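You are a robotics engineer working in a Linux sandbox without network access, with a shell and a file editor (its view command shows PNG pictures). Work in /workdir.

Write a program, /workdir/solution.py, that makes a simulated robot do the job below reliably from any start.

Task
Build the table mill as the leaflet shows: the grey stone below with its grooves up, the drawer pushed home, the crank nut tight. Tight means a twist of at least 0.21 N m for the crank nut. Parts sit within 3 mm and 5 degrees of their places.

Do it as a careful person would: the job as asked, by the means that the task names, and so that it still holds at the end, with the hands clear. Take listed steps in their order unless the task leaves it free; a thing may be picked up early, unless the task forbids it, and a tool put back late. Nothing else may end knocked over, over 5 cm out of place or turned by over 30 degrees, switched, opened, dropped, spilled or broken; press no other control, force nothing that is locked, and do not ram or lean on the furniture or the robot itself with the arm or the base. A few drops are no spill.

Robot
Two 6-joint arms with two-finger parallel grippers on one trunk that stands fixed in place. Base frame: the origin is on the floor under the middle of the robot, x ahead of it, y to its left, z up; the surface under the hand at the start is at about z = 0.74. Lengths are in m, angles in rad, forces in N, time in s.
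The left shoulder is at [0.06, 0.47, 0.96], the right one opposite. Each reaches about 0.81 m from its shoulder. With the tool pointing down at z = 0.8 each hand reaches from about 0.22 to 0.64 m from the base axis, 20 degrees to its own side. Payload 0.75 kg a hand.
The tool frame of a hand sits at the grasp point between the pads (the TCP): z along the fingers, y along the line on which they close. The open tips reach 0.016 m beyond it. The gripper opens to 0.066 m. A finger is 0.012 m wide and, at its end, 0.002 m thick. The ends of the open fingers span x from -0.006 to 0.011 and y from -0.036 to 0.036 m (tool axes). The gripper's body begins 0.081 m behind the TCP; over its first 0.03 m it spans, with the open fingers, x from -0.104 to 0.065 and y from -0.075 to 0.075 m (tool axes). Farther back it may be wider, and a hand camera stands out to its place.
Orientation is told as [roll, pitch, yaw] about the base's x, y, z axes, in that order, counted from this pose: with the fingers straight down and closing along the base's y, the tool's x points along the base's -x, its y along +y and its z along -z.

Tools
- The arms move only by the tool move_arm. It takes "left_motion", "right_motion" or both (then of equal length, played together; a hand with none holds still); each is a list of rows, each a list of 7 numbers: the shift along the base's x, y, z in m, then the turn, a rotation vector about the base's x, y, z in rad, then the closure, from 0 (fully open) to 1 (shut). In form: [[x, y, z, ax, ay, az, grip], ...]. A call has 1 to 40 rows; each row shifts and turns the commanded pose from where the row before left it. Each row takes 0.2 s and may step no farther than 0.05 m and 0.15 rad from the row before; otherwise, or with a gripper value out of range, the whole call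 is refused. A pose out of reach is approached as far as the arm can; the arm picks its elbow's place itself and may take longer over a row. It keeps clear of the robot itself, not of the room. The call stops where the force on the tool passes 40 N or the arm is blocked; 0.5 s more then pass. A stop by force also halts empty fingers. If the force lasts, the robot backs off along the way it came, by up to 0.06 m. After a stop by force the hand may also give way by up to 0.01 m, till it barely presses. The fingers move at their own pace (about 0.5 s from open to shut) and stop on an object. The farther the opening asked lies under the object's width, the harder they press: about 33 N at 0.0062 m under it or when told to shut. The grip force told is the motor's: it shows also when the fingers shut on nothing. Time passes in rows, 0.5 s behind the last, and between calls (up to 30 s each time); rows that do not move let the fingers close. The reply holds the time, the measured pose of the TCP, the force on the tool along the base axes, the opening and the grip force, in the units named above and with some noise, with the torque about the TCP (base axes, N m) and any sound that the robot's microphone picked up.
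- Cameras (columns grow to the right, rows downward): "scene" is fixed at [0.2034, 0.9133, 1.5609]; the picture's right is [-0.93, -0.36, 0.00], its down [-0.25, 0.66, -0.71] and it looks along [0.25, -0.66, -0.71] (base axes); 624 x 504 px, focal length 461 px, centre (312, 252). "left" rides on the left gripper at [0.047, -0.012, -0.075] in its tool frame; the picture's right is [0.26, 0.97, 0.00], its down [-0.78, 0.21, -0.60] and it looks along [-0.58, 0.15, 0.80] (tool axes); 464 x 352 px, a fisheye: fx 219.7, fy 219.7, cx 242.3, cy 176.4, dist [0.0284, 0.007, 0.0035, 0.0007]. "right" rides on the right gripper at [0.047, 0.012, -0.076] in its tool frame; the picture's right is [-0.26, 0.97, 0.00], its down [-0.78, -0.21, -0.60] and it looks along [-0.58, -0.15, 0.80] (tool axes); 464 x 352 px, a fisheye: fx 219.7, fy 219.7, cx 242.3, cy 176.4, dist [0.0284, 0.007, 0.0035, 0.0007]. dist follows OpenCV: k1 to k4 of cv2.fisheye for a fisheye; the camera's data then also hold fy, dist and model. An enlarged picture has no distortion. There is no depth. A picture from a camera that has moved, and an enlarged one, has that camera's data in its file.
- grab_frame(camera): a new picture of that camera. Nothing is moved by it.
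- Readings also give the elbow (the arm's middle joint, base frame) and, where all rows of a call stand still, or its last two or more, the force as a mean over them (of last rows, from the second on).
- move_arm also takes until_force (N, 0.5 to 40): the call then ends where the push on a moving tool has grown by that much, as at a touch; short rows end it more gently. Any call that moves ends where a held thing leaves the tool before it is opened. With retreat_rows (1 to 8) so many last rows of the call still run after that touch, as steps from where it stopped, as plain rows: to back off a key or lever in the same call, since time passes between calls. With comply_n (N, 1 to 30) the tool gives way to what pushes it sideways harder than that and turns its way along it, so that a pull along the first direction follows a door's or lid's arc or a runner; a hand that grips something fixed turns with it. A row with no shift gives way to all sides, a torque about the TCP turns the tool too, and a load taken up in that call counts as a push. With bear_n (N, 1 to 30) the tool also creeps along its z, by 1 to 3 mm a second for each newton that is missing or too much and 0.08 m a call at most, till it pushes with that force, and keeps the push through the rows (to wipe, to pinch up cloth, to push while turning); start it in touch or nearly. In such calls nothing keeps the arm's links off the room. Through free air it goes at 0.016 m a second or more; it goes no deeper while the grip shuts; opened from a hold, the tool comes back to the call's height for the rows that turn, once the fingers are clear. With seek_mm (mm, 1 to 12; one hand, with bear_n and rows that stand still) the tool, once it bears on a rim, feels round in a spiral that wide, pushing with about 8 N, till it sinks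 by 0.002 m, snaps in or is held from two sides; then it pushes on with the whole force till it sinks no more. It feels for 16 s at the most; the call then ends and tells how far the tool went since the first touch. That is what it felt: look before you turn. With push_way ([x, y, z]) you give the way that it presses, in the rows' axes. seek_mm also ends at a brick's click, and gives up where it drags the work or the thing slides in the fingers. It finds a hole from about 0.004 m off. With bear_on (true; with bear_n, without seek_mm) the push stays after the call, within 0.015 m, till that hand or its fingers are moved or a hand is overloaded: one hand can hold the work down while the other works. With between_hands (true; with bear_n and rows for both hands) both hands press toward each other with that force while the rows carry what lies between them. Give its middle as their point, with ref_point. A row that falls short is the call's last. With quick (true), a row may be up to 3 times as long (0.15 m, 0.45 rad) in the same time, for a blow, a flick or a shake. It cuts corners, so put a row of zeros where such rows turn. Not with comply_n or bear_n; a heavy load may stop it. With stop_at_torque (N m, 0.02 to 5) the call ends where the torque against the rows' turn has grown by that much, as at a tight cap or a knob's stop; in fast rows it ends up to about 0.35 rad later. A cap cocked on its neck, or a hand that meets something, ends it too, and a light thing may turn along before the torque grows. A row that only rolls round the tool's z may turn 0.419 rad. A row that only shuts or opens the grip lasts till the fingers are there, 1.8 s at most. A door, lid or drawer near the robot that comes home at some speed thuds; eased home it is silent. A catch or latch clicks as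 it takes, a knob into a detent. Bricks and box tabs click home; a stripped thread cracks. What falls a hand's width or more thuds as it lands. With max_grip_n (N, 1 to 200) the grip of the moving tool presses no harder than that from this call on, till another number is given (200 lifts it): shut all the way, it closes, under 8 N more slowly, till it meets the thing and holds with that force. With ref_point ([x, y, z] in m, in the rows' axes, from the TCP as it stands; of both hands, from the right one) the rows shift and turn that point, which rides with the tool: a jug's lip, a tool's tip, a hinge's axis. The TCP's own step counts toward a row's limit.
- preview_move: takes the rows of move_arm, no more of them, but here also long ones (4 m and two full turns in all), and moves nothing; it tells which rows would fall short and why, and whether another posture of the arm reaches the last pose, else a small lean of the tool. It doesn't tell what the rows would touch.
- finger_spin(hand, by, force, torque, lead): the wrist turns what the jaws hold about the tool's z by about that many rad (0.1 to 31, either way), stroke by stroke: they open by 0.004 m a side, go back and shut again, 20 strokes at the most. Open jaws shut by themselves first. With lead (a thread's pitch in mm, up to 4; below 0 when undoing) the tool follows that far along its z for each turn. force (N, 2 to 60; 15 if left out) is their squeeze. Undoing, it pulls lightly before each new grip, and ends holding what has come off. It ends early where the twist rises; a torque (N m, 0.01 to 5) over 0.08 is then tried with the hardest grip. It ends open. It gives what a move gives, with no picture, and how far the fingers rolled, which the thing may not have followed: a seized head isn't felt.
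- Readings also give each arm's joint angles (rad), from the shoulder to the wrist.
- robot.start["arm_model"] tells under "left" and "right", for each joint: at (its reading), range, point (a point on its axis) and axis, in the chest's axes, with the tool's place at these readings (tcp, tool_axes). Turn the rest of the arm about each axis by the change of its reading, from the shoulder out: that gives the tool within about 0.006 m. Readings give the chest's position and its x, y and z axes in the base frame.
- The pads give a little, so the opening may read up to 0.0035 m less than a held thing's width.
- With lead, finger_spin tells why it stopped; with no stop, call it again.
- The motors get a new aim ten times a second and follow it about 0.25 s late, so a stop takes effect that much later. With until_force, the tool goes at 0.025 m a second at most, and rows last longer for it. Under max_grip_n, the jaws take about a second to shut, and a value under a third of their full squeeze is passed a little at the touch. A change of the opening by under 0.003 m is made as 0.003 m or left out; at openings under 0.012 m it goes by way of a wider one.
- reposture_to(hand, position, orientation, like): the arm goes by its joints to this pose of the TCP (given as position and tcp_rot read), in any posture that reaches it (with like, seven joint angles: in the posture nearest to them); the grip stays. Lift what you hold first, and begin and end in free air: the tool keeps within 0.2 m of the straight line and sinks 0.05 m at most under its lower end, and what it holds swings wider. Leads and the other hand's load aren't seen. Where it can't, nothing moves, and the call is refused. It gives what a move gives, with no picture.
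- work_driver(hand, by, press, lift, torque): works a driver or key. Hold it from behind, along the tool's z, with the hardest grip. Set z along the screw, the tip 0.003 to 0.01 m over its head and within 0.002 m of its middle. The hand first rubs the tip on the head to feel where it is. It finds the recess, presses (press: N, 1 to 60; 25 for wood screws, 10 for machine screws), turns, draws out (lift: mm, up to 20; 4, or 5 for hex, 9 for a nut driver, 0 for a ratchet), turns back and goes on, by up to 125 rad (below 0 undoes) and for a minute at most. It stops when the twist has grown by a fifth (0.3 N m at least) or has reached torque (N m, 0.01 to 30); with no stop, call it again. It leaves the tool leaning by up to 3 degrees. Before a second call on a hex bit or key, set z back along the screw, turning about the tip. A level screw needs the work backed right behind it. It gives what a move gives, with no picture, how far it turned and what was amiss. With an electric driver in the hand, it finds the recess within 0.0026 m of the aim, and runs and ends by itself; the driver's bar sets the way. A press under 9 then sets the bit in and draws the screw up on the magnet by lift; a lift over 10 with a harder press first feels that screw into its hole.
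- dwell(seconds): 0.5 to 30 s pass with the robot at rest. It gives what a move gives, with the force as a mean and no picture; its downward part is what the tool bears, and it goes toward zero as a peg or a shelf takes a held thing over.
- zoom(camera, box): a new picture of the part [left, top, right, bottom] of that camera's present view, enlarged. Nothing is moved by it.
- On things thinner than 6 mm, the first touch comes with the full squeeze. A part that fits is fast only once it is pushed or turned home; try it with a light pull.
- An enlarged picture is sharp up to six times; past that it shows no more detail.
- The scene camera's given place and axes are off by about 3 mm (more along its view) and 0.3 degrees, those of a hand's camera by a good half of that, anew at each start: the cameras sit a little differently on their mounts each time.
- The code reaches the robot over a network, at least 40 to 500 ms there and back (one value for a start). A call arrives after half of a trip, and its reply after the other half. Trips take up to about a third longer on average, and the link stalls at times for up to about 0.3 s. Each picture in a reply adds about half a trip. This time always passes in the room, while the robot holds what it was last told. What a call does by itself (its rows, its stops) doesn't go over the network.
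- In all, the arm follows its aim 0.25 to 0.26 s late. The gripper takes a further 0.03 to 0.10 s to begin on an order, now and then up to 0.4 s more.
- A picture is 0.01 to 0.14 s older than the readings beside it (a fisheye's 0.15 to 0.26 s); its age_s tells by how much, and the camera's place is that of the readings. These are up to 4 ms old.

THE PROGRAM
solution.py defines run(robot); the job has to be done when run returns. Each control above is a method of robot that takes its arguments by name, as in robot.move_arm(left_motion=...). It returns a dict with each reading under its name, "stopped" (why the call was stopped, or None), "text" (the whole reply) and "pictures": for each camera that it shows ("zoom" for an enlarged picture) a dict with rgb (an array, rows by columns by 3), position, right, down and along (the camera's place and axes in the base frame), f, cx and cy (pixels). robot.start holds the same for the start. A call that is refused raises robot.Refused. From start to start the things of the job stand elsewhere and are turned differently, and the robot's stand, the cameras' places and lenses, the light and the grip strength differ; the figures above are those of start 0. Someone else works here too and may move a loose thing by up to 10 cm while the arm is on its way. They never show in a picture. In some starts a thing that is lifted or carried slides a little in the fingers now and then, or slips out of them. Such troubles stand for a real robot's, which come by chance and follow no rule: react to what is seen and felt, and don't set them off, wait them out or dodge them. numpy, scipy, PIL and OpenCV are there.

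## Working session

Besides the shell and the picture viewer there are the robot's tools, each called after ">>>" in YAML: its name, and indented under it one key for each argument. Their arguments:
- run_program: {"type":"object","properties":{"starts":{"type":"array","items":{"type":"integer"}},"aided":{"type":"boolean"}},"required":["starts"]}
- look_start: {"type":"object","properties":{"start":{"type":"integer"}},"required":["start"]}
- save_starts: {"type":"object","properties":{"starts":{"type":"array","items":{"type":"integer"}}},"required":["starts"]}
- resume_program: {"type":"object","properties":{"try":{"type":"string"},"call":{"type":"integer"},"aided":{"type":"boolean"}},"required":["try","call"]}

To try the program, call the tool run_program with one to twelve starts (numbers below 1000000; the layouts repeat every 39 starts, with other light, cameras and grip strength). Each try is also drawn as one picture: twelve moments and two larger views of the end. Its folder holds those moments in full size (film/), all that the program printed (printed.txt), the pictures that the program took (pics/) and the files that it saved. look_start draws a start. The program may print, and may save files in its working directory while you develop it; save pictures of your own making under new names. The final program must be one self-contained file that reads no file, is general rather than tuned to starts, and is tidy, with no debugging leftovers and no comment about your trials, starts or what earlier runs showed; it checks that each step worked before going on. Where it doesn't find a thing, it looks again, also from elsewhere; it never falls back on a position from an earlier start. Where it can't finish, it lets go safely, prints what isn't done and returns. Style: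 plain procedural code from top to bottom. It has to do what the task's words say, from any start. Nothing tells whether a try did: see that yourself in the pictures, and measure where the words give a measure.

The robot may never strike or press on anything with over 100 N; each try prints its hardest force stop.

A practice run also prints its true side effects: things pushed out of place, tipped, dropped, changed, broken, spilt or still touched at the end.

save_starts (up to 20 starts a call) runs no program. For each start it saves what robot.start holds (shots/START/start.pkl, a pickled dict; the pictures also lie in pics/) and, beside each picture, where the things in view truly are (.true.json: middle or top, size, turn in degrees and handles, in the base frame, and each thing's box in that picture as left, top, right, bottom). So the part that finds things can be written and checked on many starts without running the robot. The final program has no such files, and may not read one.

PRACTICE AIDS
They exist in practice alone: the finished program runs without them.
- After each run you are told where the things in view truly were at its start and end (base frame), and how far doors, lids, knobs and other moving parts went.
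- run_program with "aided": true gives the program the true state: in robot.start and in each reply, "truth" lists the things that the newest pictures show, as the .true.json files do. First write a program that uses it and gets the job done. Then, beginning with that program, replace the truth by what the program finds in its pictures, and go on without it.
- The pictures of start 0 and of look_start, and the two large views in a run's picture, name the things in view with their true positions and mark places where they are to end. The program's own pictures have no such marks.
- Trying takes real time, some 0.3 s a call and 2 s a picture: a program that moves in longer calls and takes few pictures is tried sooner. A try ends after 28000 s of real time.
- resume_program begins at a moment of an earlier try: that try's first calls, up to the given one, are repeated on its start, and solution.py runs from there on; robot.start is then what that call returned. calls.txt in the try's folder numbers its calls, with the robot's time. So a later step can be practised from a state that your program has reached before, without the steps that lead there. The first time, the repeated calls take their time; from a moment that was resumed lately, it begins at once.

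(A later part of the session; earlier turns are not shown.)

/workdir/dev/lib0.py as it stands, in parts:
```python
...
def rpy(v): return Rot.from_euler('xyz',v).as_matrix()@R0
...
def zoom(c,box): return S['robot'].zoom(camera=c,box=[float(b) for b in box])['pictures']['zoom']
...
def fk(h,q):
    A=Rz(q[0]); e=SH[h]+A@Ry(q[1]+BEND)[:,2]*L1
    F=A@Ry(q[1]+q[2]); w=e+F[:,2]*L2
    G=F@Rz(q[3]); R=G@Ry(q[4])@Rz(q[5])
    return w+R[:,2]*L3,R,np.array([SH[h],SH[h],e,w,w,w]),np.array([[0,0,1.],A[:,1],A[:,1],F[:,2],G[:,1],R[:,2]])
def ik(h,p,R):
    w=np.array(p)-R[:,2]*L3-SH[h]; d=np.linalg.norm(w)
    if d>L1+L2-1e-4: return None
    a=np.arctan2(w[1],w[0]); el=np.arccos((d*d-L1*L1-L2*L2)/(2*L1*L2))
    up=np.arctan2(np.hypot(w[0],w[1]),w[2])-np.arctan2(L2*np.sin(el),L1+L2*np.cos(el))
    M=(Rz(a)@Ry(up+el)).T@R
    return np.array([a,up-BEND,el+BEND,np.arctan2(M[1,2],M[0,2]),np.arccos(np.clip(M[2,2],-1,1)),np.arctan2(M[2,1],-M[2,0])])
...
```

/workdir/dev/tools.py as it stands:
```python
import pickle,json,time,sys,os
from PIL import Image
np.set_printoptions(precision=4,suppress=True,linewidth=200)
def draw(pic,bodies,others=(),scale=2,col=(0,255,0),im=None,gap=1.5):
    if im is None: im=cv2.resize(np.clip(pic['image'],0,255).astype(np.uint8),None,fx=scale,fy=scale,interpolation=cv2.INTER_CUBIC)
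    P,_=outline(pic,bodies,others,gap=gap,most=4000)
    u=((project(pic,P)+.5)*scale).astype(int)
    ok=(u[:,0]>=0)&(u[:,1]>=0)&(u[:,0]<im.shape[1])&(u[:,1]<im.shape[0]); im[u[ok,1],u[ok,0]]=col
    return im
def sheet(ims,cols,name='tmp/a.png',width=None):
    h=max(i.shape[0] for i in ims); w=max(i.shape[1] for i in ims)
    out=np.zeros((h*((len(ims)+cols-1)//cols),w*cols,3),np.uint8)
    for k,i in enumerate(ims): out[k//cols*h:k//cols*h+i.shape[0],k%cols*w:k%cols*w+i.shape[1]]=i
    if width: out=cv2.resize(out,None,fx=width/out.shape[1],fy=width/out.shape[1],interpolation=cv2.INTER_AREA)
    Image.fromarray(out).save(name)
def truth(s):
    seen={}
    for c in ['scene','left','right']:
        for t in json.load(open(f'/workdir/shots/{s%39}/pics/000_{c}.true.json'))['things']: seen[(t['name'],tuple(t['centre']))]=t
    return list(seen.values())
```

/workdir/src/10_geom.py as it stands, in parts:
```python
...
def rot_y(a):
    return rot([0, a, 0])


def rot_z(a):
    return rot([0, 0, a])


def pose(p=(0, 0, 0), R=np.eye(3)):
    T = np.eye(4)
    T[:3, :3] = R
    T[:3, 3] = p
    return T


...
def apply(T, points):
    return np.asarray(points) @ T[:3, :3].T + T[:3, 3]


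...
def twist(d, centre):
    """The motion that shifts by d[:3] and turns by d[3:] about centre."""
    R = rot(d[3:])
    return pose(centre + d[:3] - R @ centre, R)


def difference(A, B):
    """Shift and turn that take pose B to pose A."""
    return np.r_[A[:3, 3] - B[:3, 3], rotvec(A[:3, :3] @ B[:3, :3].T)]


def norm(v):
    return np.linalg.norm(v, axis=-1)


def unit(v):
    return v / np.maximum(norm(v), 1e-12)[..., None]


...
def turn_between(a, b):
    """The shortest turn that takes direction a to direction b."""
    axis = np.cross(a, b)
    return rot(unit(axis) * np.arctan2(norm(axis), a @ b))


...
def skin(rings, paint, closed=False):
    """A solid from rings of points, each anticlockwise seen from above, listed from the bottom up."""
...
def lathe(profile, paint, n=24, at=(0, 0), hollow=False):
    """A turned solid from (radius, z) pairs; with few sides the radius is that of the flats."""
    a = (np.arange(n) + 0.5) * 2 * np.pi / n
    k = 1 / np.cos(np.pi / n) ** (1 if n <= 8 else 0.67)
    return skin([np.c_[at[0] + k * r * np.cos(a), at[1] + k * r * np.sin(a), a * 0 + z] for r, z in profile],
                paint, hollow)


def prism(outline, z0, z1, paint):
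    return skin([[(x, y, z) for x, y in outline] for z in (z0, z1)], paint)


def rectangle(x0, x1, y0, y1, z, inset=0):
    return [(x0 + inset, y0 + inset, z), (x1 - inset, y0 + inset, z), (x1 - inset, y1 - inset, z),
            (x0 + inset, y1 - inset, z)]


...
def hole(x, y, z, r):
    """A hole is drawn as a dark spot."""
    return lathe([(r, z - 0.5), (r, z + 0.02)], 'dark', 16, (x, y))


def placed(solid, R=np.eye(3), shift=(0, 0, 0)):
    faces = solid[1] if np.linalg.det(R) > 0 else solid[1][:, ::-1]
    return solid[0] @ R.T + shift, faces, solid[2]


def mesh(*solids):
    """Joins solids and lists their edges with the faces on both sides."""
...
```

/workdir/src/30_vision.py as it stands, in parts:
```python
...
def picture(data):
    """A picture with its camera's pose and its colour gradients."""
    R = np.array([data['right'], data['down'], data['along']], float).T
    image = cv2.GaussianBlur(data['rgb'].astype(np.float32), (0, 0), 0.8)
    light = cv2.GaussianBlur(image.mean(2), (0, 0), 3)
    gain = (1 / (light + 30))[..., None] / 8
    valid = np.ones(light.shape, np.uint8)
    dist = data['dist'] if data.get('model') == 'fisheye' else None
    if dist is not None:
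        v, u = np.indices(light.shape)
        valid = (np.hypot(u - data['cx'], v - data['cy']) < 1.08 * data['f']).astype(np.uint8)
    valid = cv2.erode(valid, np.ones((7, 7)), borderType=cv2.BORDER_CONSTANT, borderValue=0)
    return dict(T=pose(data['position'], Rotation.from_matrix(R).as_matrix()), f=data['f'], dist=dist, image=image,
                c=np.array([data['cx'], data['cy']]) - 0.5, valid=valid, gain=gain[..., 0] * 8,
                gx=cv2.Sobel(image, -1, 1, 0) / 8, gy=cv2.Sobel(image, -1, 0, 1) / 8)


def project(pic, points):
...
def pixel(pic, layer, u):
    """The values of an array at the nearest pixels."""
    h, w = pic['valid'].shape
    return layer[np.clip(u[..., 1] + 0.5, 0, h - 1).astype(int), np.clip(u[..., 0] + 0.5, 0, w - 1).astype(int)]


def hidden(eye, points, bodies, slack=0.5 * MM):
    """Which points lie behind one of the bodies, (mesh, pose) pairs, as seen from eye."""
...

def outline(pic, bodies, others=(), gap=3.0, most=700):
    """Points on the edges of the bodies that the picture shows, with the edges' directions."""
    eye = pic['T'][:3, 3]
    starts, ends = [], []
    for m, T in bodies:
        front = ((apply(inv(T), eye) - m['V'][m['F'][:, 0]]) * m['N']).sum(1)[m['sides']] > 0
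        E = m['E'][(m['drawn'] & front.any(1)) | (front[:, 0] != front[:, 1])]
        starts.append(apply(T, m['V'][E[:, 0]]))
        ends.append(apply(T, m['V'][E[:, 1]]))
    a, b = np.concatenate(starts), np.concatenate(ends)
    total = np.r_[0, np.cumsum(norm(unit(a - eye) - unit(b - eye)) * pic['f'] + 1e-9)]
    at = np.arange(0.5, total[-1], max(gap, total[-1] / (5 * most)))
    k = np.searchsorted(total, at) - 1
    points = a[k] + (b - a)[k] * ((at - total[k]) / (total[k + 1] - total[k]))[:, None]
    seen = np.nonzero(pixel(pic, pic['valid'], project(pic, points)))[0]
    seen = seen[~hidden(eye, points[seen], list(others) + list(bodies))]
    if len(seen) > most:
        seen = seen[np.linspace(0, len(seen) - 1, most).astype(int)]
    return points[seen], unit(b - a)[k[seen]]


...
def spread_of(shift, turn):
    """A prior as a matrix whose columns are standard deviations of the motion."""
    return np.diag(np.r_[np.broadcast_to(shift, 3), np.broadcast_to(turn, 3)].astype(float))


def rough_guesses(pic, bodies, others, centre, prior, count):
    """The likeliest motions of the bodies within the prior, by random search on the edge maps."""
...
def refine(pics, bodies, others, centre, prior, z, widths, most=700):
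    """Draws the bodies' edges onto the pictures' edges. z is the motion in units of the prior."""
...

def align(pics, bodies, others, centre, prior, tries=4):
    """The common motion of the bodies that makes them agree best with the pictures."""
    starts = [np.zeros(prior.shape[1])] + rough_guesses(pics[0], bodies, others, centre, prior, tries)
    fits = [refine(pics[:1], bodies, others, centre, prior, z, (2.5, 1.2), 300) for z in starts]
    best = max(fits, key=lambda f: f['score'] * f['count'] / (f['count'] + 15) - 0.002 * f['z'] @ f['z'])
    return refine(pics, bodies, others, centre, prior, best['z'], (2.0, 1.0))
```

```bash
cd /workdir && df -h . | tail -1 && cat dev/e1.py && cat > tmp/j4.py <<'EOF'
exec(open('dev/lib0.py').read())
np.set_printoptions(precision=2,suppress=True,linewidth=220)
for s in (0,1,2):
    L=pickle.load(open(f'runs/011_start{s}/log.pkl','rb'))
    for b in range(4):
        D=L[b*32+1:b*32+31]; h=D[0][0]
        Q=np.array([d[2] for d in D]); R=np.array([ik(h,d[3][h+'_position'],rpy(d[3][h+'_tcp_rot'])) for d in D])
        T=[]
        for d,q in zip(D,R):
            p,_,pts,ax=fk(h,q); T.append(np.c_[np.cross(ax,p-pts),ax]@np.r_[d[3][h+'_wrist_force'],d[3][h+'_ft_torque']])
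        T=np.array(T); E=R-Q
        print(s,h,'kp',np.array([np.polyfit(E[:,j],T[:,j],1)[0] for j in range(6)]),'corr',np.array([np.corrcoef(E[:,j],T[:,j])[0,1] for j in range(6)]),'sd tau',T.std(0))
EOF
python3 tmp/j4.py
```

```text
/dev/vda        252G  2.1G   80G   3% /
def run(robot):
    init(robot)
    out={}
    goto('right',[0.25,-0.45,1.05],rpy([0,0,0]),step=0.05)
    f=frame('scene')
    sgn=np.sign(f['position'][1]); h='left' if sgn>0 else 'right'
    o='right' if sgn>0 else 'left'
    goto(o,[0.3,-0.6*sgn,1.1],rpy([0,0,0]),step=0.05)
    P=np.array([0.50,0.25*sgn,1.0])
    v=P-f['position']; v/=np.linalg.norm(v)
    z=np.array([1.,0,-.5]); z-=v*(v@z); z/=np.linalg.norm(z)
    for name,R,g in (('y',np.c_[np.cross(-v*sgn,z),-v*sgn,z],0),('x',np.c_[v,np.cross(z,v),z],0),('xc',np.c_[v,np.cross(z,v),z],1)):
        goto(h,P,R,g,settle=5); print(name,S['r'][h+'_position'],S['r'][h+'_width'])
        p,Rr=pose(h)
        out['g'+name]=(zoom_at('scene',f,p-Rr[:,2]*.03,0.06),p,Rr,S['r'][h+'_width'])
        out['G'+name]=(zoom_at('scene',f,p-Rr[:,2]*.09,0.14),p,Rr,S['r'][h+'_width'])
    R=rpy([0,0,0])
    for g in (0,.25,.5,.75,1):
        goto(h,[0.45,0.3*sgn,.98],R,g,settle=5); out[f'own{g}']=(frame(h),*pose(h),S['r'][h+'_width'])
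    goto(h,[0.3,0.2*sgn,1.15],R,0,step=.05)
    goto(h,[0.1,0.15*sgn,1.15],tool(-sgn*1.4,0),0,step=.05)
    f=frame('scene'); out['f']=f
    out['base']=zoom_at('scene',f,[0.52,0.13,0.79],0.13)
    out['stud']=zoom_at('scene',f,[0.53,0.03,0.81],0.06)
    out['dr']=zoom_at('scene',f,[0.42,0.17,0.77],0.06)
    for i,t in enumerate(robot.start['truth']):
        out[t['name']+str(i)]=(zoom_at('scene',f,t['centre'],max(0.05,max(t['size'])*.65)),t)
    pickle.dump(out,open('looks.pkl','wb'))
0 left kp [ 53.32 126.61 131.41  21.83  82.94  11.38] corr [0.67 0.93 0.63 0.54 0.76 0.63] sd tau [0.29 1.3  1.16 0.2  0.51 0.11]
0 left kp [ 30.52 114.53 102.42  52.25  47.85  14.16] corr [0.61 0.96 0.82 0.62 0.6  0.82] sd tau [0.2  0.82 0.86 0.24 0.24 0.1 ]
0 right kp [ 63.83 120.   207.99  20.73  77.38  12.17] corr [0.81 0.91 0.84 0.65 0.6  0.65] sd tau [0.39 1.43 1.49 0.21 0.63 0.13]
0 right kp [ 37.79 109.66 131.4   40.64  77.31  16.24] corr [0.78 0.92 0.87 0.68 0.72 0.77] sd tau [0.27 0.93 1.13 0.29 0.3  0.12]
1 left kp [ 40.12 124.22 152.36  19.88  85.79  11.64] corr [0.68 0.94 0.77 0.56 0.69 0.65] sd tau [0.24 1.41 1.25 0.17 0.52 0.1 ]
1 left kp [ 37.68 112.21 137.38  49.26  48.86  14.93] corr [0.72 0.93 0.88 0.68 0.56 0.84] sd tau [0.23 0.86 1.01 0.27 0.28 0.11]
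1 right kp [ 62.71 113.93 189.02  16.65  66.43   5.64] corr [0.84 0.93 0.75 0.58 0.59 0.31] sd tau [0.4  1.37 1.44 0.21 0.67 0.12]
1 right kp [ 32.53  94.1  158.16  38.6   71.17   7.45] corr [0.71 0.96 0.88 0.79 0.71 0.37] sd tau [0.26 0.86 1.14 0.28 0.35 0.1 ]
2 left kp [25.57 87.6  56.95 19.44 69.27 10.97] corr [0.58 0.88 0.23 0.42 0.69 0.72] sd tau [0.28 1.04 1.1  0.17 0.59 0.1 ]
2 left kp [ 37.86  66.46 110.41  56.02  59.84  11.78] corr [0.87 0.86 0.78 0.7  0.62 0.66] sd tau [0.27 0.74 0.8  0.27 0.28 0.09]
2 right kp [ 32.85 111.75 177.98  15.13  72.19   8.8 ] corr [0.49 0.96 0.85 0.67 0.45 0.46] sd tau [0.27 1.42 1.33 0.15 0.57 0.1 ]
2 right kp [ 23.05 105.48 139.64  27.13  48.97   9.72] corr [0.5  0.94 0.83 0.64 0.61 0.56] sd tau [0.18 0.88 1.08 0.21 0.31 0.09]
```

```bash
cd /workdir
cat > src/20_models.py <<'EOF'


# ---------------------------------------------------------------- the kit

TABLE_TOP = 0.740
MAT_TOP = 0.752
QUARTERS = [rot_z(k * np.pi / 2) for k in range(4)]
HALF_TURN = QUARTERS[2]
LEG_HOLES = [(68, -68), (68, 68), (-68, -68), (-68, 68)]
STUD = (0, -140)


def nut_solid():
    a = np.arange(36) * np.pi / 18
    lobes = 13.9 + 1.15 * np.cos(6 * a)
    rings = [(8.8, 0), (8.8, 6.7), (lobes, 6.7), (lobes, 17.8), (4.6, 17.8), (4.6, 0)]
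    return skin([np.c_[r * np.cos(a), r * np.sin(a), a * 0 + z] for r, z in rings], 'brass', True)


def frame_solids():
    half = [box(-80, 80, 57, 79, 0, 12, 'maple'), box(26, 38, -57, 57, 0, 12, 'maple'),
            box(-26, 26, 26, 38, 0, 12, 'maple'), hole(68, 68, 12, 6), hole(-68, 68, 12, 6)]
    return half + [placed(s, HALF_TURN) for s in half]


MESH = dict(
    base=mesh(box(-85, 85, -85, 85, 44, 60, 'oak'), box(-85, 85, -174.5, 85, 0, 8, 'oak'),
              box(-83, 83, 27.7, 83, 8, 44, 'oak'), box(-83, 83, -83, -27.7, 8, 44, 'oak'),
              box(-31.7, 31.7, -171.3, -85, 8, 60, 'oak'), box(-155, -85, -40, 40, 0, 8, 'oak'),
              box(-154, -85, 27.5, 37, 8, 15.3, 'walnut', 3), box(-154, -85, -37, -27.5, 8, 15.3, 'walnut', 3),
              *[hole(x, y, 60, 5.5) for x, y in LEG_HOLES],
              *[placed(box(64, 76, -18, 18, 60, 68, 'walnut', 3), R) for R in QUARTERS],
              lathe([(13.5, 60), (13.5, 65), (11.4, 68), (7, 68), (5.3, 66), (5.3, 60)], 'brass', hollow=True),
              lathe([(14, 60), (14, 66)], 'brass', at=STUD), lathe([(4, 66), (4, 97), (2.8, 98)], 'steel', 16, STUD)),
    mat=mesh(box(-245, 105, -515, 425, -12, 0, 'mat')),
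    rack=mesh(box(-17, 17, -92, 92, 0, 14, 'walnut')),
    block=mesh(box(-17, 17, -17, 17, 0, 24.6, 'oak')),
    drawer=mesh(skin([rectangle(-25.2, 38.8, -26, 26, z, inset) for z, inset in ((0, 0), (32, 0), (32, 4), (3, 4))],
                     'maple'),
                placed(lathe([(3.5, 25), (6, 37), (5, 39.2)], 'brass', 16), rot_y(-np.pi / 2), (0, 0, 16.5))),
    bed=mesh(lathe([(50, 0), (50, 9), (50, 17.4), (50, 24), (14.2, 24), (14.2, 0)],
                   ['grey', 'iron'] + ['grey'] * 4, 40, hollow=True)),
    spindle=mesh(lathe([(3.5, 0), (5, 2), (5, 62), (3.5, 64)], 'steel', 16)),
    rynd=mesh(lathe([(24, 0), (24, 2), (16, 2), (16, 11), (13.5, 14), (5.5, 14), (5.5, 0)], 'iron', hollow=True)),
    runner=mesh(lathe([(50, 0), (50, 11.2), (50, 21.6), (50, 30), (16.5, 30), (16.5, 0)],
                      ['cream', 'iron'] + ['cream'] * 4, 40, hollow=True)),
    case=mesh(lathe([(63, 0), (63, 74), (26, 74), (26, 64), (56, 64), (56, 0)], 'maple', 8, hollow=True),
              *[lathe([(63.8, z), (63.8, z + 5.5), (62, z + 5.5), (62, z)], 'brass', 8, hollow=True)
                for z in (14.5, 52.5)]),
    damsel=mesh(lathe([(9.4, 0), (9.4, 12), (6.8, 16), (6.8, 28.4), (8.9, 30), (8.9, 53), (7, 55)], 'brass', 16)),
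    leg=mesh(lathe([(3, 0), (5, 3), (5, 14.5), (8.9, 14.5), (8.9, 24), (8.3, 26), (8.3, 104), (8.9, 106),
                    (8.9, 115.5), (5, 115.5), (5, 127), (3, 130)], 'walnut', 16)),
    frame=mesh(*frame_solids()),
    hopper=mesh(lathe([(22, 0), (22, 14), (32, 14), (32, 18), (29, 18), (48, 56), (48, 72), (44, 72), (44, 56),
                       (20, 14), (20, 0)], 'walnut', 4, hollow=True)),
    lid=mesh(box(-49, 49, -49, 49, 7.5, 11.6, 'maple'), box(-40, 40, -40, 40, 0, 7.5, 'maple'),
             lathe([(8.9, 11.6), (8.9, 28), (6, 31)], 'walnut', 16)),
    crank=mesh(lathe([(13, 0), (13, 14), (4.6, 14), (4.6, 0)], 'iron', hollow=True),
               box(10, 59, -6.6, 6.6, 0.5, 8, 'iron'),
               prism([(-10, 7.5), (-37.6, 18.4), (-43.6, 0), (-37.6, -18.4), (-10, -7.5)], 0.5, 13.7, 'iron'),
               lathe([(7.8, 8), (7.8, 43), (5.3, 46)], 'red', 16, (53, 0))),
    nut=mesh(nut_solid()))


# ---------------------------------------------------------------- the robot's shape

def finger_meshes(side):
    """A finger's end, whose edges are known exactly, and the rest of it."""
    flip = np.diag([1, side, 1])
    joint = rectangle(-17.6, 16.8, 4.4, 21.8, -28)
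    end = mesh(placed(skin([joint, rectangle(-1.6, 8.5, -0.1, 1, 16)], 'hand'), flip))
    lengthwise = (end['V'][end['E']][:, :, 2] > -20 * MM).any(1)
    end.update({key: end[key][lengthwise] for key in ('E', 'sides', 'drawn')})
    rest = [rectangle(-22, 22, 6, 27, -85), rectangle(-28, 29, 6, 27, -56), rectangle(-24, 29, 5, 27, -43), joint]
    return end, mesh(placed(skin(rest, 'hand'), flip))


FINGER = {side: finger_meshes(side) for side in (1, -1)}
PALM = mesh(box(-22, 22, -76, 76, -112, -81, 'hand'), box(-36, 30, -32, 32, -205, -105, 'hand'),
            box(-110, -30, -30, 30, -145, -92, 'hand'))
CAMERA_BOX = mesh(box(22, 66, -32, 32, -115, -74, 'hand'))
LINK = mesh(lathe([(32, -20), (32, 320)], 'hand', 8))
EOF
cat > dev/env2.py <<'EOF'
import glob
for _f in sorted(glob.glob('/workdir/src/*.py'))+['/workdir/dev/tools.py']: exec(compile(open(_f).read(),_f,'exec'))
EOF
cat > tmp/g2.py <<'EOF'
exec(open('dev/env2.py').read())
ims=[]
for s in (7,25):
    o=pickle.load(open(f'runs/010_start{s}/looks.pkl','rb'))
    for k in ('Gy','Gx'):
        f,p,R,w=o[k]; pic=picture(f); T=pose(p,R)
        B=[(m,T@pose([0,sd*w/2,0])) for sd in(1,-1) for m in FINGER[sd]]
        ft=align([pic],B,[],p,spread_of(.006,.04)); T=ft['motion']@T
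        B=[(m,T@pose([0,sd*w/2,0])) for sd in(1,-1) for m in FINGER[sd]]+[(PALM,T),(CAMERA_BOX,T)]
        pic['image']=255*(pic['image']/255)**.6
        ims.append(draw(pic,B,scale=1.3))
sheet(ims,2)
EOF
python3 tmp/g2.py
```

```text
(no output)
```

View /workdir/tmp/a.png

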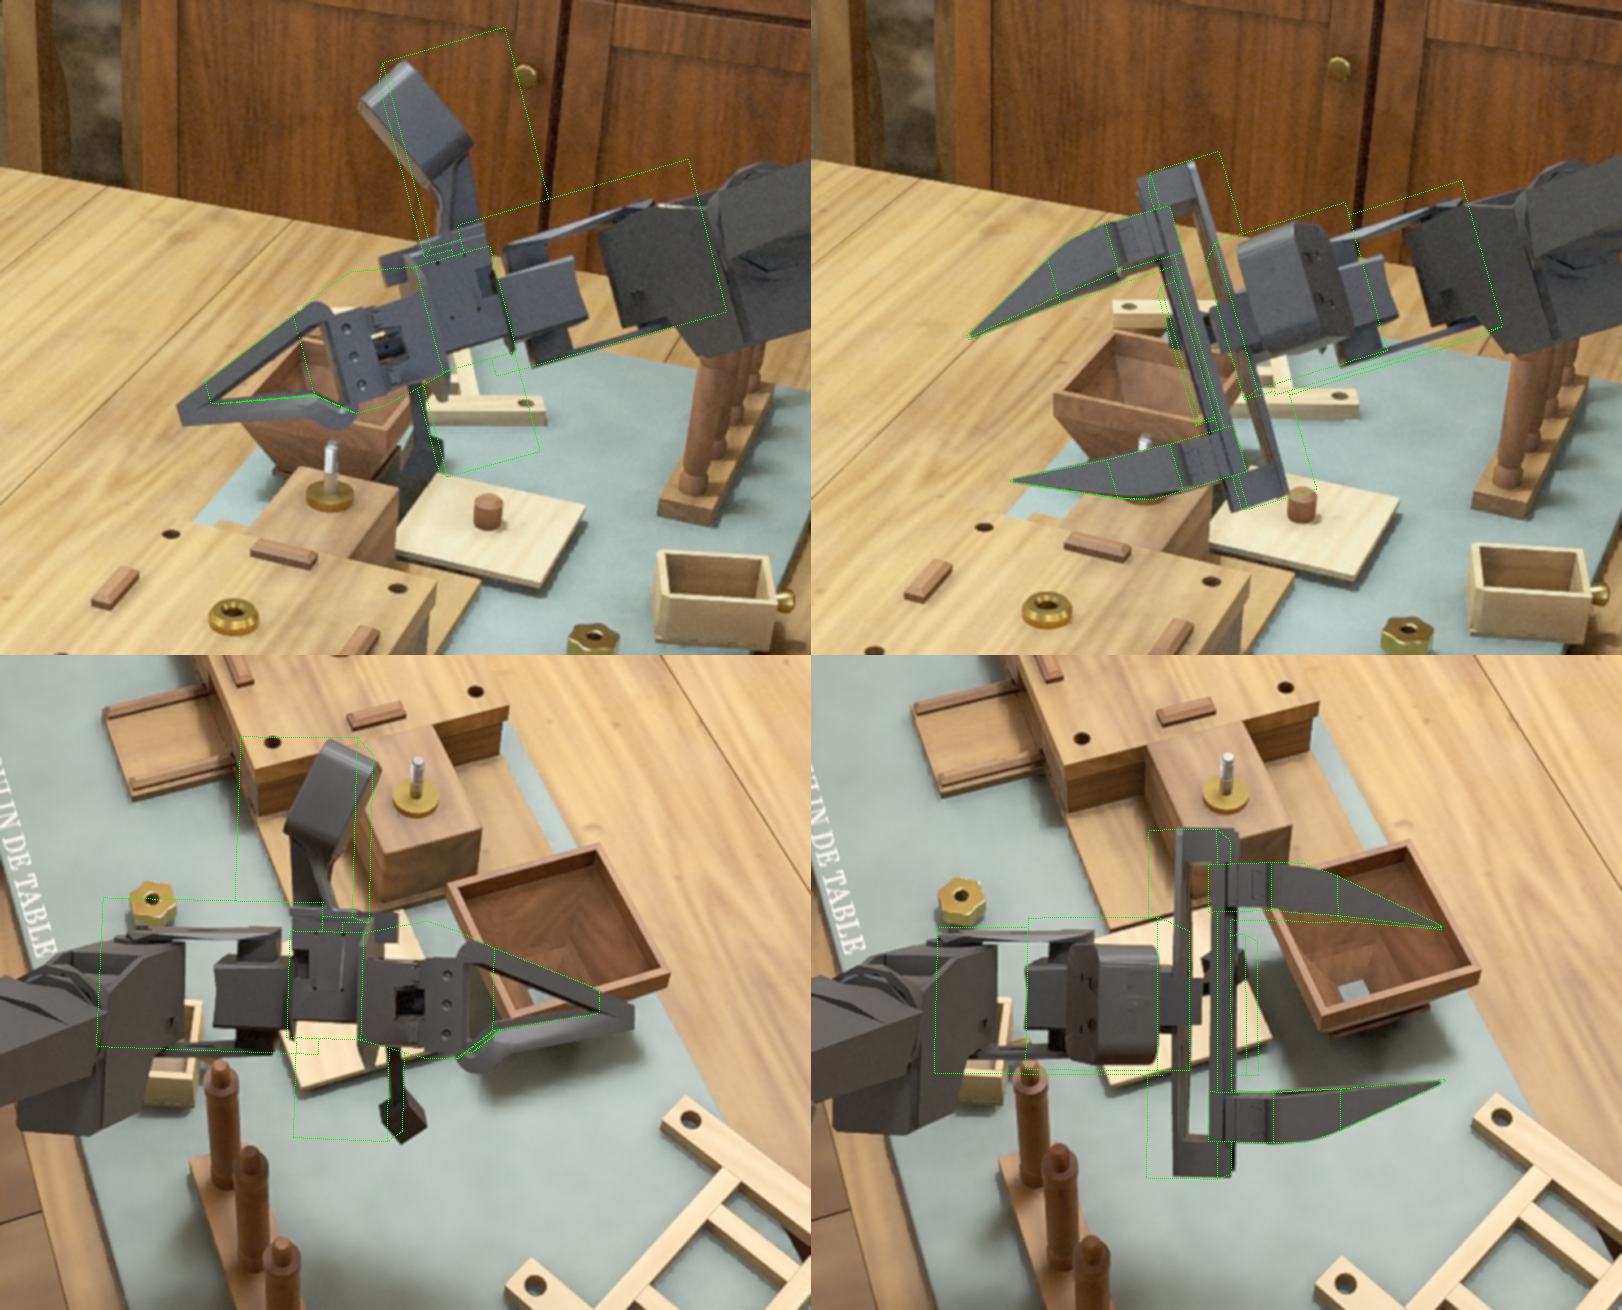

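```bash
cd /workdir && python3 - <<'EOF'
s=open('src/20_models.py').read()
i=s.index("PALM = ")
s=s[:i]+'''PALM = mesh(box(-24, 22, -76, 76, -112, -81, 'hand'), box(-28, 28, -25, 25, -215, -112, 'hand'),
            box(-105, -24, -23, 23, -122, -81, 'hand'))
CAMERA_MOUNT = mesh(box(22, 65, -24, 24, -88, -70, 'hand'))
LINK = mesh(lathe([(34, -25), (34, 300)], 'hand', 8))
PEDESTAL = mesh(lathe([(105, -220), (105, -60), (60, -60), (60, 40)], 'hand', 8))
'''
open('src/20_models.py','w').write(s)
EOF
cat > src/40_arm.py <<'EOF'


# ---------------------------------------------------------------- the arms

UPPER_ARM, FOREARM, HAND_LENGTH, ELBOW_BEND = 0.3058, 0.3000, 0.1997, 0.1960
FULL_OPENING = 0.066
TOOL_DOWN = np.diag([-1.0, 1.0, -1.0])
OTHER = dict(left='right', right='left')
FRICTION = np.array([3.2, 8.0, 4.0, 2.2, 1.5, 2.5]) * 1e-3     # how far a joint trails its aim, rad
STIFFNESS = np.array([45, 130, 170, 35, 80, 12])               # N m / rad

# What separates the true tool from its reading: six joint offsets, a shift of the arm, a shift of the tool, and a
# remainder (shift, turn) that holds only near the present posture.
ERROR_SPREAD = np.r_[0.010, 0.015, 0.015, [0.04] * 3, [0.008] * 3, [0.002] * 3, [0.0009] * 3, [0.003] * 3]

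ARM = {}       # hand -> what is known of that arm
PLACE = {}     # name of a thing -> its pose
RIG = {}       # the robot, and the scene camera's picture


class Setback(Exception):
    """A step did not go as meant, and has to be planned anew."""


def chain(hand, q):
    """The tool's pose, and the joints' places and axes, at joint angles q."""
    shoulder = ARM[hand]['shoulder']
    waist = rot_z(q[0])
    elbow = shoulder + waist @ rot_y(q[1] + ELBOW_BEND)[:, 2] * UPPER_ARM
    forearm = waist @ rot_y(q[1] + q[2])
    wrist = elbow + forearm[:, 2] * FOREARM
    rolled = forearm @ rot_z(q[3])
    R = rolled @ rot_y(q[4]) @ rot_z(q[5])
    return (pose(wrist + R[:, 2] * HAND_LENGTH, R), np.array([shoulder, shoulder, elbow, wrist, wrist, wrist]),
            np.array([UP, waist[:, 1], waist[:, 1], forearm[:, 2], rolled[:, 1], R[:, 2]]))


def solve(hand, p, R):
    """Joint angles for (arrays of) tool positions and orientations; out of reach, the arm is stretched."""
    w = p - R[..., 2] * HAND_LENGTH - ARM[hand]['shoulder']
    waist = np.arctan2(w[..., 1], w[..., 0])
    elbow = np.arccos(np.clip(((w * w).sum(-1) - UPPER_ARM ** 2 - FOREARM ** 2) / (2 * UPPER_ARM * FOREARM), -1, 1))
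    upper = (np.arctan2(np.hypot(w[..., 0], w[..., 1]), w[..., 2])
             - np.arctan2(FOREARM * np.sin(elbow), UPPER_ARM + FOREARM * np.cos(elbow)))
    c, s = np.cos(waist)[..., None], np.sin(waist)[..., None]
    out, y = c * R[..., 0, :] + s * R[..., 1, :], c * R[..., 1, :] - s * R[..., 0, :]
    c, s = np.cos(upper + elbow)[..., None], np.sin(upper + elbow)[..., None]
    x, z = c * out - s * R[..., 2, :], s * out + c * R[..., 2, :]
    return np.stack([waist, upper - ELBOW_BEND, elbow + ELBOW_BEND, np.arctan2(y[..., 2], x[..., 2]),
                     np.arccos(np.clip(z[..., 2], -1, 1)), np.arctan2(z[..., 1], -z[..., 0])], -1)


def jacobian(hand, q, point):
    _, places, axes = chain(hand, q)
    return np.c_[np.cross(axes, point - places), axes].T


def tool_pose(hand, q=None):
    """Where the tool truly is when the joints read q."""
    error = ARM[hand]['error']
    T = chain(hand, (ARM[hand]['q'] if q is None else q) + error[:6])[0]
    return pose(T[:3, 3] + error[6:9] + T[:3, :3] @ error[9:12] + error[12:15], rot(error[15:]) @ T[:3, :3])


def joints_for(hand, T):
    """What the joints read when the tool is truly at T (one pose or an array of them)."""
    error = ARM[hand]['error']
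    R = rot(-error[15:]) @ T[..., :3, :3]
    return solve(hand, T[..., :3, 3] - error[6:9] - R @ error[9:12] - error[12:15], R) - error[:6]


def hand_bodies(T, width, camera=True):
    fingers = [(m, T @ pose([0, side * width / 2, 0])) for side in (1, -1) for m in FINGER[side]]
    return fingers + [(PALM, T)] + [(CAMERA_MOUNT, T)] * camera


def link_bodies(hand, q):
    shoulder, _, elbow, wrist = chain(hand, q + ARM[hand]['error'][:6])[1][:4] + ARM[hand]['error'][6:9]
    return [(LINK, pose(a, turn_between(UP, unit(b - a)))) for a, b in ((shoulder, elbow), (elbow, wrist))]


def arm_bodies(hand, q=None):
    q = ARM[hand]['q'] if q is None else q
    return hand_bodies(tool_pose(hand, q), ARM[hand]['width']) + link_bodies(hand, q)


def carry_along(hand):
    if ARM[hand]['held']:
        PLACE[ARM[hand]['held']] = tool_pose(hand) @ ARM[hand]['in_hand']


def take_reading(hand, T):
    """Notes the tool's read pose. The error's remainder fades with the way that the arm has gone."""
    arm = ARM[hand]
    q = solve(hand, T[:3, 3], T[:3, :3])
    way = norm(q - arm['q'])
    keep = np.r_[np.ones(12), np.full(6, np.exp(-way / 0.7 - min(10 * way, 0.06)))]
    arm['error'] = arm['error'] * keep
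    arm['doubt'] = arm['doubt'] * np.outer(keep, keep) + np.diag((1 - keep ** 2) * ERROR_SPREAD ** 2)
    arm['q'] = q
    carry_along(hand)


def read_pose(reply, hand):
    turn = Rotation.from_euler('xyz', reply[hand + '_tcp_rot']).as_matrix()
    return pose(reply[hand + '_position'], turn @ TOOL_DOWN)


def note(reply):
    for hand, arm in ARM.items():
        take_reading(hand, read_pose(reply, hand))
        arm['width'] = reply[hand + '_width']
        force = reply.get(hand + '_mean force', reply[hand + '_wrist_force'])
        arm['wrench'] = np.r_[force, reply[hand + '_ft_torque']]


def connect(robot):
    RIG.update(robot=robot, scene=picture(robot.start['pictures']['scene']))
    for hand in OTHER:
        T = read_pose(robot.start, hand)
        lens = picture(robot.start['pictures'][hand])
        ARM[hand] = dict(shoulder=np.add(robot.start['chest position'], robot.start['arm_model'][hand]['point'][1]),
                         error=np.zeros(18), doubt=np.diag(ERROR_SPREAD ** 2), slack=np.zeros(6), grip=0.0, held=None,
                         lens=lens, told_mount=inv(T) @ lens['T'], mount=inv(T) @ lens['T'])
        ARM[hand]['q'] = ARM[hand]['aim'] = solve(hand, T[:3, 3], T[:3, :3])
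    note(robot.start)


# ---------------------------------------------------------------- moving

def send(hand, aims, rest=0, **options):
    """Leads the motors' aim through these joint angles. Returns why the arm stopped early, if it did."""
    arm = ARM[hand]
    before = chain(hand, arm['aim'])[0]
    rows = []
    for aim in aims:
        T = chain(hand, aim)[0]
        step = difference(T, before)
        count = int(max(norm(step[:3]) / 0.049, norm(step[3:]) / 0.148)) + 1
        rows += [[*(step / count).tolist(), arm['grip']]] * count
        before, arm['aim'] = T, aim
    rows += [[0, 0, 0, 0, 0, 0, arm['grip']]] * rest
    for first in range(0, len(rows), 40):
        reply = RIG['robot'].move_arm(**{hand + '_motion': rows[first:first + 40]}, **options)
        note(reply)
        if reply['stopped']:
            arm.update(aim=arm['q'], slack=np.zeros(6))
            return reply['stopped']
    return None


def follow(hand, path, rest=0, **options):
    """Takes the joints through the path, allowing for their friction."""
    arm = ARM[hand]
    at, aim, aims = arm['q'], arm['aim'], []
    for q in path:
        step = q - at
        slack = np.clip(arm['slack'] + step * FRICTION / 0.0005, -FRICTION, FRICTION)
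        aim = aim + step + slack - arm['slack']
        aims.append(aim)
        at, arm['slack'] = q, slack
    stopped = send(hand, aims, rest, **options)
    if stopped:
        raise Setback(f'the {hand} arm stopped: {stopped}')


def set_opening(hand, width):
    ARM[hand]['grip'] = float(np.clip(1 - width / FULL_OPENING, 0, 1))
    send(hand, [], 1)


def relax(hand, force=(0, 0, 0)):
    """Shifts the motors' aim until the tool, where it stands, presses with no more than this force."""
    arm = ARM[hand]
    for _ in range(2):
        J = jacobian(hand, arm['q'], chain(hand, arm['q'])[0][:3, 3])
        send(hand, [arm['aim'] + 0.75 * J.T @ (arm['wrench'] + np.r_[force, 0, 0, 0]) / STIFFNESS], 2)
    arm['slack'] = np.zeros(6)


def miss(hand, T, point):
    """Shift of a point of the tool, and turn, that are left to reach T."""
    return difference(T @ pose(point), tool_pose(hand) @ pose(point))


def settle(hand, T, within=1.0 * MM, point=(0, 0, 0), tries=6):
    """Brings the tool to T, so that this point of it is right to within that much sideways."""
    for _ in range(tries):
        left = miss(hand, T, point)
        turned = norm(left[3:]) < 0.008 + 3 * within
        if turned and norm(left[:3] * [1, 1, 0.5]) < within:
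            return
        q = ARM[hand]['q']
        if turned:
            J = jacobian(hand, q, apply(tool_pose(hand), point))
            follow(hand, [q + np.r_[np.linalg.solve(J[:3, :3], left[:3]), 0, 0, 0]], 1)
        else:
            follow(hand, [joints_for(hand, T)], 1)


def slide(hand, T, stride=0.012, push=12.0, pace=0.004):
    """Moves the tool straight to T, stride by stride, unless it has to push harder than that.
    Returns how much of the way is left."""
    start = tool_pose(hand)
    way = difference(T, start)
    length, direction = norm(way[:3]), unit(way[:3])
    free_force = ARM[hand]['wrench'][:3] @ direction
    done = 0.0
    for count in range(int(length / stride) + 8):
        goal = min(done + stride, length)
        stops = np.linspace(done, goal, int((goal - done) / pace) + 2)[1:] / max(length, 1e-6)
        follow(hand, [joints_for(hand, twist(way * s, start[:3, 3]) @ start) for s in stops])
        done = (tool_pose(hand)[:3, 3] - start[:3, 3]) @ direction
        if done > length - 1.2 * MM or free_force - ARM[hand]['wrench'][:3] @ direction > push:
            break
    return length - done
EOF
cat > src/50_look.py <<'EOF'


# ---------------------------------------------------------------- looking

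FIXTURES = ('base', 'mat', 'rack', 'block')


def kind(name):
    return name.rstrip('1234')


def bodies_of(names):
    return [(MESH[kind(name)], PLACE[name]) for name in names]


def all_but(*names):
    return bodies_of(name for name in PLACE if name not in names)


def middle(name):
    return apply(PLACE[name], MESH[kind(name)]['centre'])


def robot_in_view(camera):
    """The robot's bodies that can hide something from that camera."""
    found = [(PEDESTAL, pose(arm['shoulder'])) for arm in ARM.values()]
    for hand, arm in ARM.items():
        found += hand_bodies(tool_pose(hand), arm['width'], False) if hand == camera else arm_bodies(hand)
    return found


def lens_of(camera):
    """A stand-in for the picture that the camera would take now."""
    if camera == 'scene':
        return RIG['scene']
    return dict(ARM[camera]['lens'], T=tool_pose(camera) @ ARM[camera]['mount'])


def snap(camera, target=None, radius=0.0):
    """A new picture, enlarged round the target if one is given. None if the target is out of view."""
    if target is None:
        pic = picture(RIG['robot'].grab_frame(camera=camera)['pictures'][camera])
    else:
        lens = lens_of(camera)
        size = np.array(lens['valid'].shape[::-1])
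        u = project(lens, target)
        if not pixel(lens, lens['valid'], u):
            return None
        half = np.maximum(radius / norm(target - lens['T'][:3, 3]) * lens['f'] * size / size[1], size / 12)
        frame = np.r_[np.maximum(u - half, 0), np.minimum(u + half, size)]
        pic = picture(RIG['robot'].zoom(camera=camera, box=frame.tolist())['pictures']['zoom'])
    if camera != 'scene':
        take_reading(camera, pic['T'] @ inv(ARM[camera]['told_mount']))
    pic.update(T=lens_of(camera)['T'], camera=camera, robot=robot_in_view(camera))
    return pic


def calibrate(pic, unsure=()):
    """Finds from the things at rest where a hand's camera truly was, and so the errors of its arm."""
    hand, arm = pic['camera'], ARM[pic['camera']]
    unsure = [name for name in PLACE if name in unsure or any(name == a['held'] for a in ARM.values())]
    T = tool_pose(hand)
    at = T[:3, 3]
    J = np.c_[jacobian(hand, arm['q'] + arm['error'][:6], at - arm['error'][6:9]), np.eye(6, 3),
              np.r_[T[:3, :3], np.zeros((3, 3))], np.eye(6)]
    C = J @ arm['doubt'] @ J.T
    prior = np.linalg.cholesky(C)
    fit = align([pic], all_but(*unsure), bodies_of(unsure), at, prior, enough=0.42)
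    if fit['score'] < 0.25 or fit['support'] < 20:
        return False
    gain, info = arm['doubt'] @ J.T, fit['info'] / 3
    arm['error'] = arm['error'] - gain @ np.linalg.solve(C, prior @ fit['z'])
    arm['doubt'] = arm['doubt'] - gain @ np.linalg.solve(np.eye(6) + info @ C, info) @ gain.T
    arm['doubt'] = (arm['doubt'] + arm['doubt'].T) / 2
    carry_along(hand)
    pic.update(T=lens_of(hand)['T'], robot=robot_in_view(hand))
    return True


def calibrate_mount(hand, shots):
    """Finds from the fingertips how the camera sits on the hand. shots: pairs of picture and opening."""
    mount = ARM[hand]['mount']
    for width in sorted({round(w, 3) for _, w in shots}, reverse=True):
        pics = [dict(pic, T=mount, robot=[]) for pic, w in shots if round(w, 3) == width]
        tips = hand_bodies(np.eye(4), width)[0:4:2]
        fit = align(pics, tips, [], mount[:3, 3], spread_of(1.8 * MM, 0.003))
        if fit['score'] > 0.3:
            mount = inv(fit['motion']) @ mount
    ARM[hand]['mount'] = mount


def share_seen(camera, name):
    """How much of the thing nothing hides from that camera."""
    lens = lens_of(camera)
    points = apply(PLACE[name], dots(MESH[kind(name)], 6 * MM))
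    covered = hidden(lens['T'][:3, 3], points, all_but(name) + robot_in_view(camera))
    return np.mean(~covered * pixel(lens, lens['valid'], project(lens, points)))


def views(name, hand, cameras=()):
    """Pictures of a thing from the hand at work and, enlarged, from those other cameras that see it."""
    pics = []
    for camera in (hand, *cameras):
        if camera == hand:
            pic = snap(hand)
        elif share_seen(camera, name) > 0.15:
            pic = snap(camera, middle(name), MESH[kind(name)]['radius'] + 0.045)
        else:
            continue
        if pic is not None and (camera == 'scene' or calibrate(pic, [name]) or camera == hand):
            pics.append(pic)
    return pics


def measure(name, pics, prior, centre=None, enough=0.5):
    """Fits a thing to the pictures, and notes its new pose if it agrees with them."""
    centre = middle(name) if centre is None else centre
    fit = align(pics, bodies_of([name]), all_but(name), centre, prior, enough=enough)
    if fit['score'] < 0.3 or fit['count'] < 15:
        return False
    PLACE[name] = fit['motion'] @ PLACE[name]
    for hand, arm in ARM.items():
        if arm['held'] == name:
            arm['in_hand'] = inv(tool_pose(hand)) @ PLACE[name]
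    return True
EOF
python3 - <<'EOF'
s=open('/workdir/src/30_vision.py').read()
s=s.replace("seen = seen[~hidden(eye, points[seen], list(others) + list(bodies))]","seen = seen[~hidden(eye, points[seen], pic['robot'] + others + bodies)]")
s=s.replace("def outline(pic, bodies, others=(), gap","def outline(pic, bodies, others, gap")
s=s.replace("valid=valid, gain=gain[..., 0] * 8,","valid=valid, gain=1 / (light + 30), robot=[],").replace("    gain = (1 / (light + 30))[..., None] / 8\n","")
i=s.index("def align(")
s=s[:i]+'''def merit(fit):
    return fit['score'] * fit['count'] / (fit['count'] + 15) - 0.002 * fit['z'] @ fit['z']


def align(pics, bodies, others, centre, prior, enough=1.0):
    """The common motion of the bodies that makes them agree best with the pictures.
    The search goes farther afield unless the nearest fit scores enough."""
    fits = [refine(pics, bodies, others, centre, prior, np.zeros(prior.shape[1]), (4, 2, 1.2), 300)]
    if fits[0]['score'] < enough:
        for pic in pics:
            fits += [refine(pics, bodies, others, centre, prior, z, (2.5, 1.2), 300)
                     for z in rough_guesses(pic, bodies, others, centre, prior, 4 - len(pics) // 2)]
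    return refine(pics, bodies, others, centre, prior, max(fits, key=merit)['z'], (1.5, 1.0))
'''
open('/workdir/src/30_vision.py','w').write(s)
t=open('/workdir/dev/tools.py').read()
t=t.replace("outline(pic,bodies,others,","outline(pic,list(bodies),list(others),")
open('/workdir/dev/tools.py','w').write(t)
EOF
```

```text
(no output)
```

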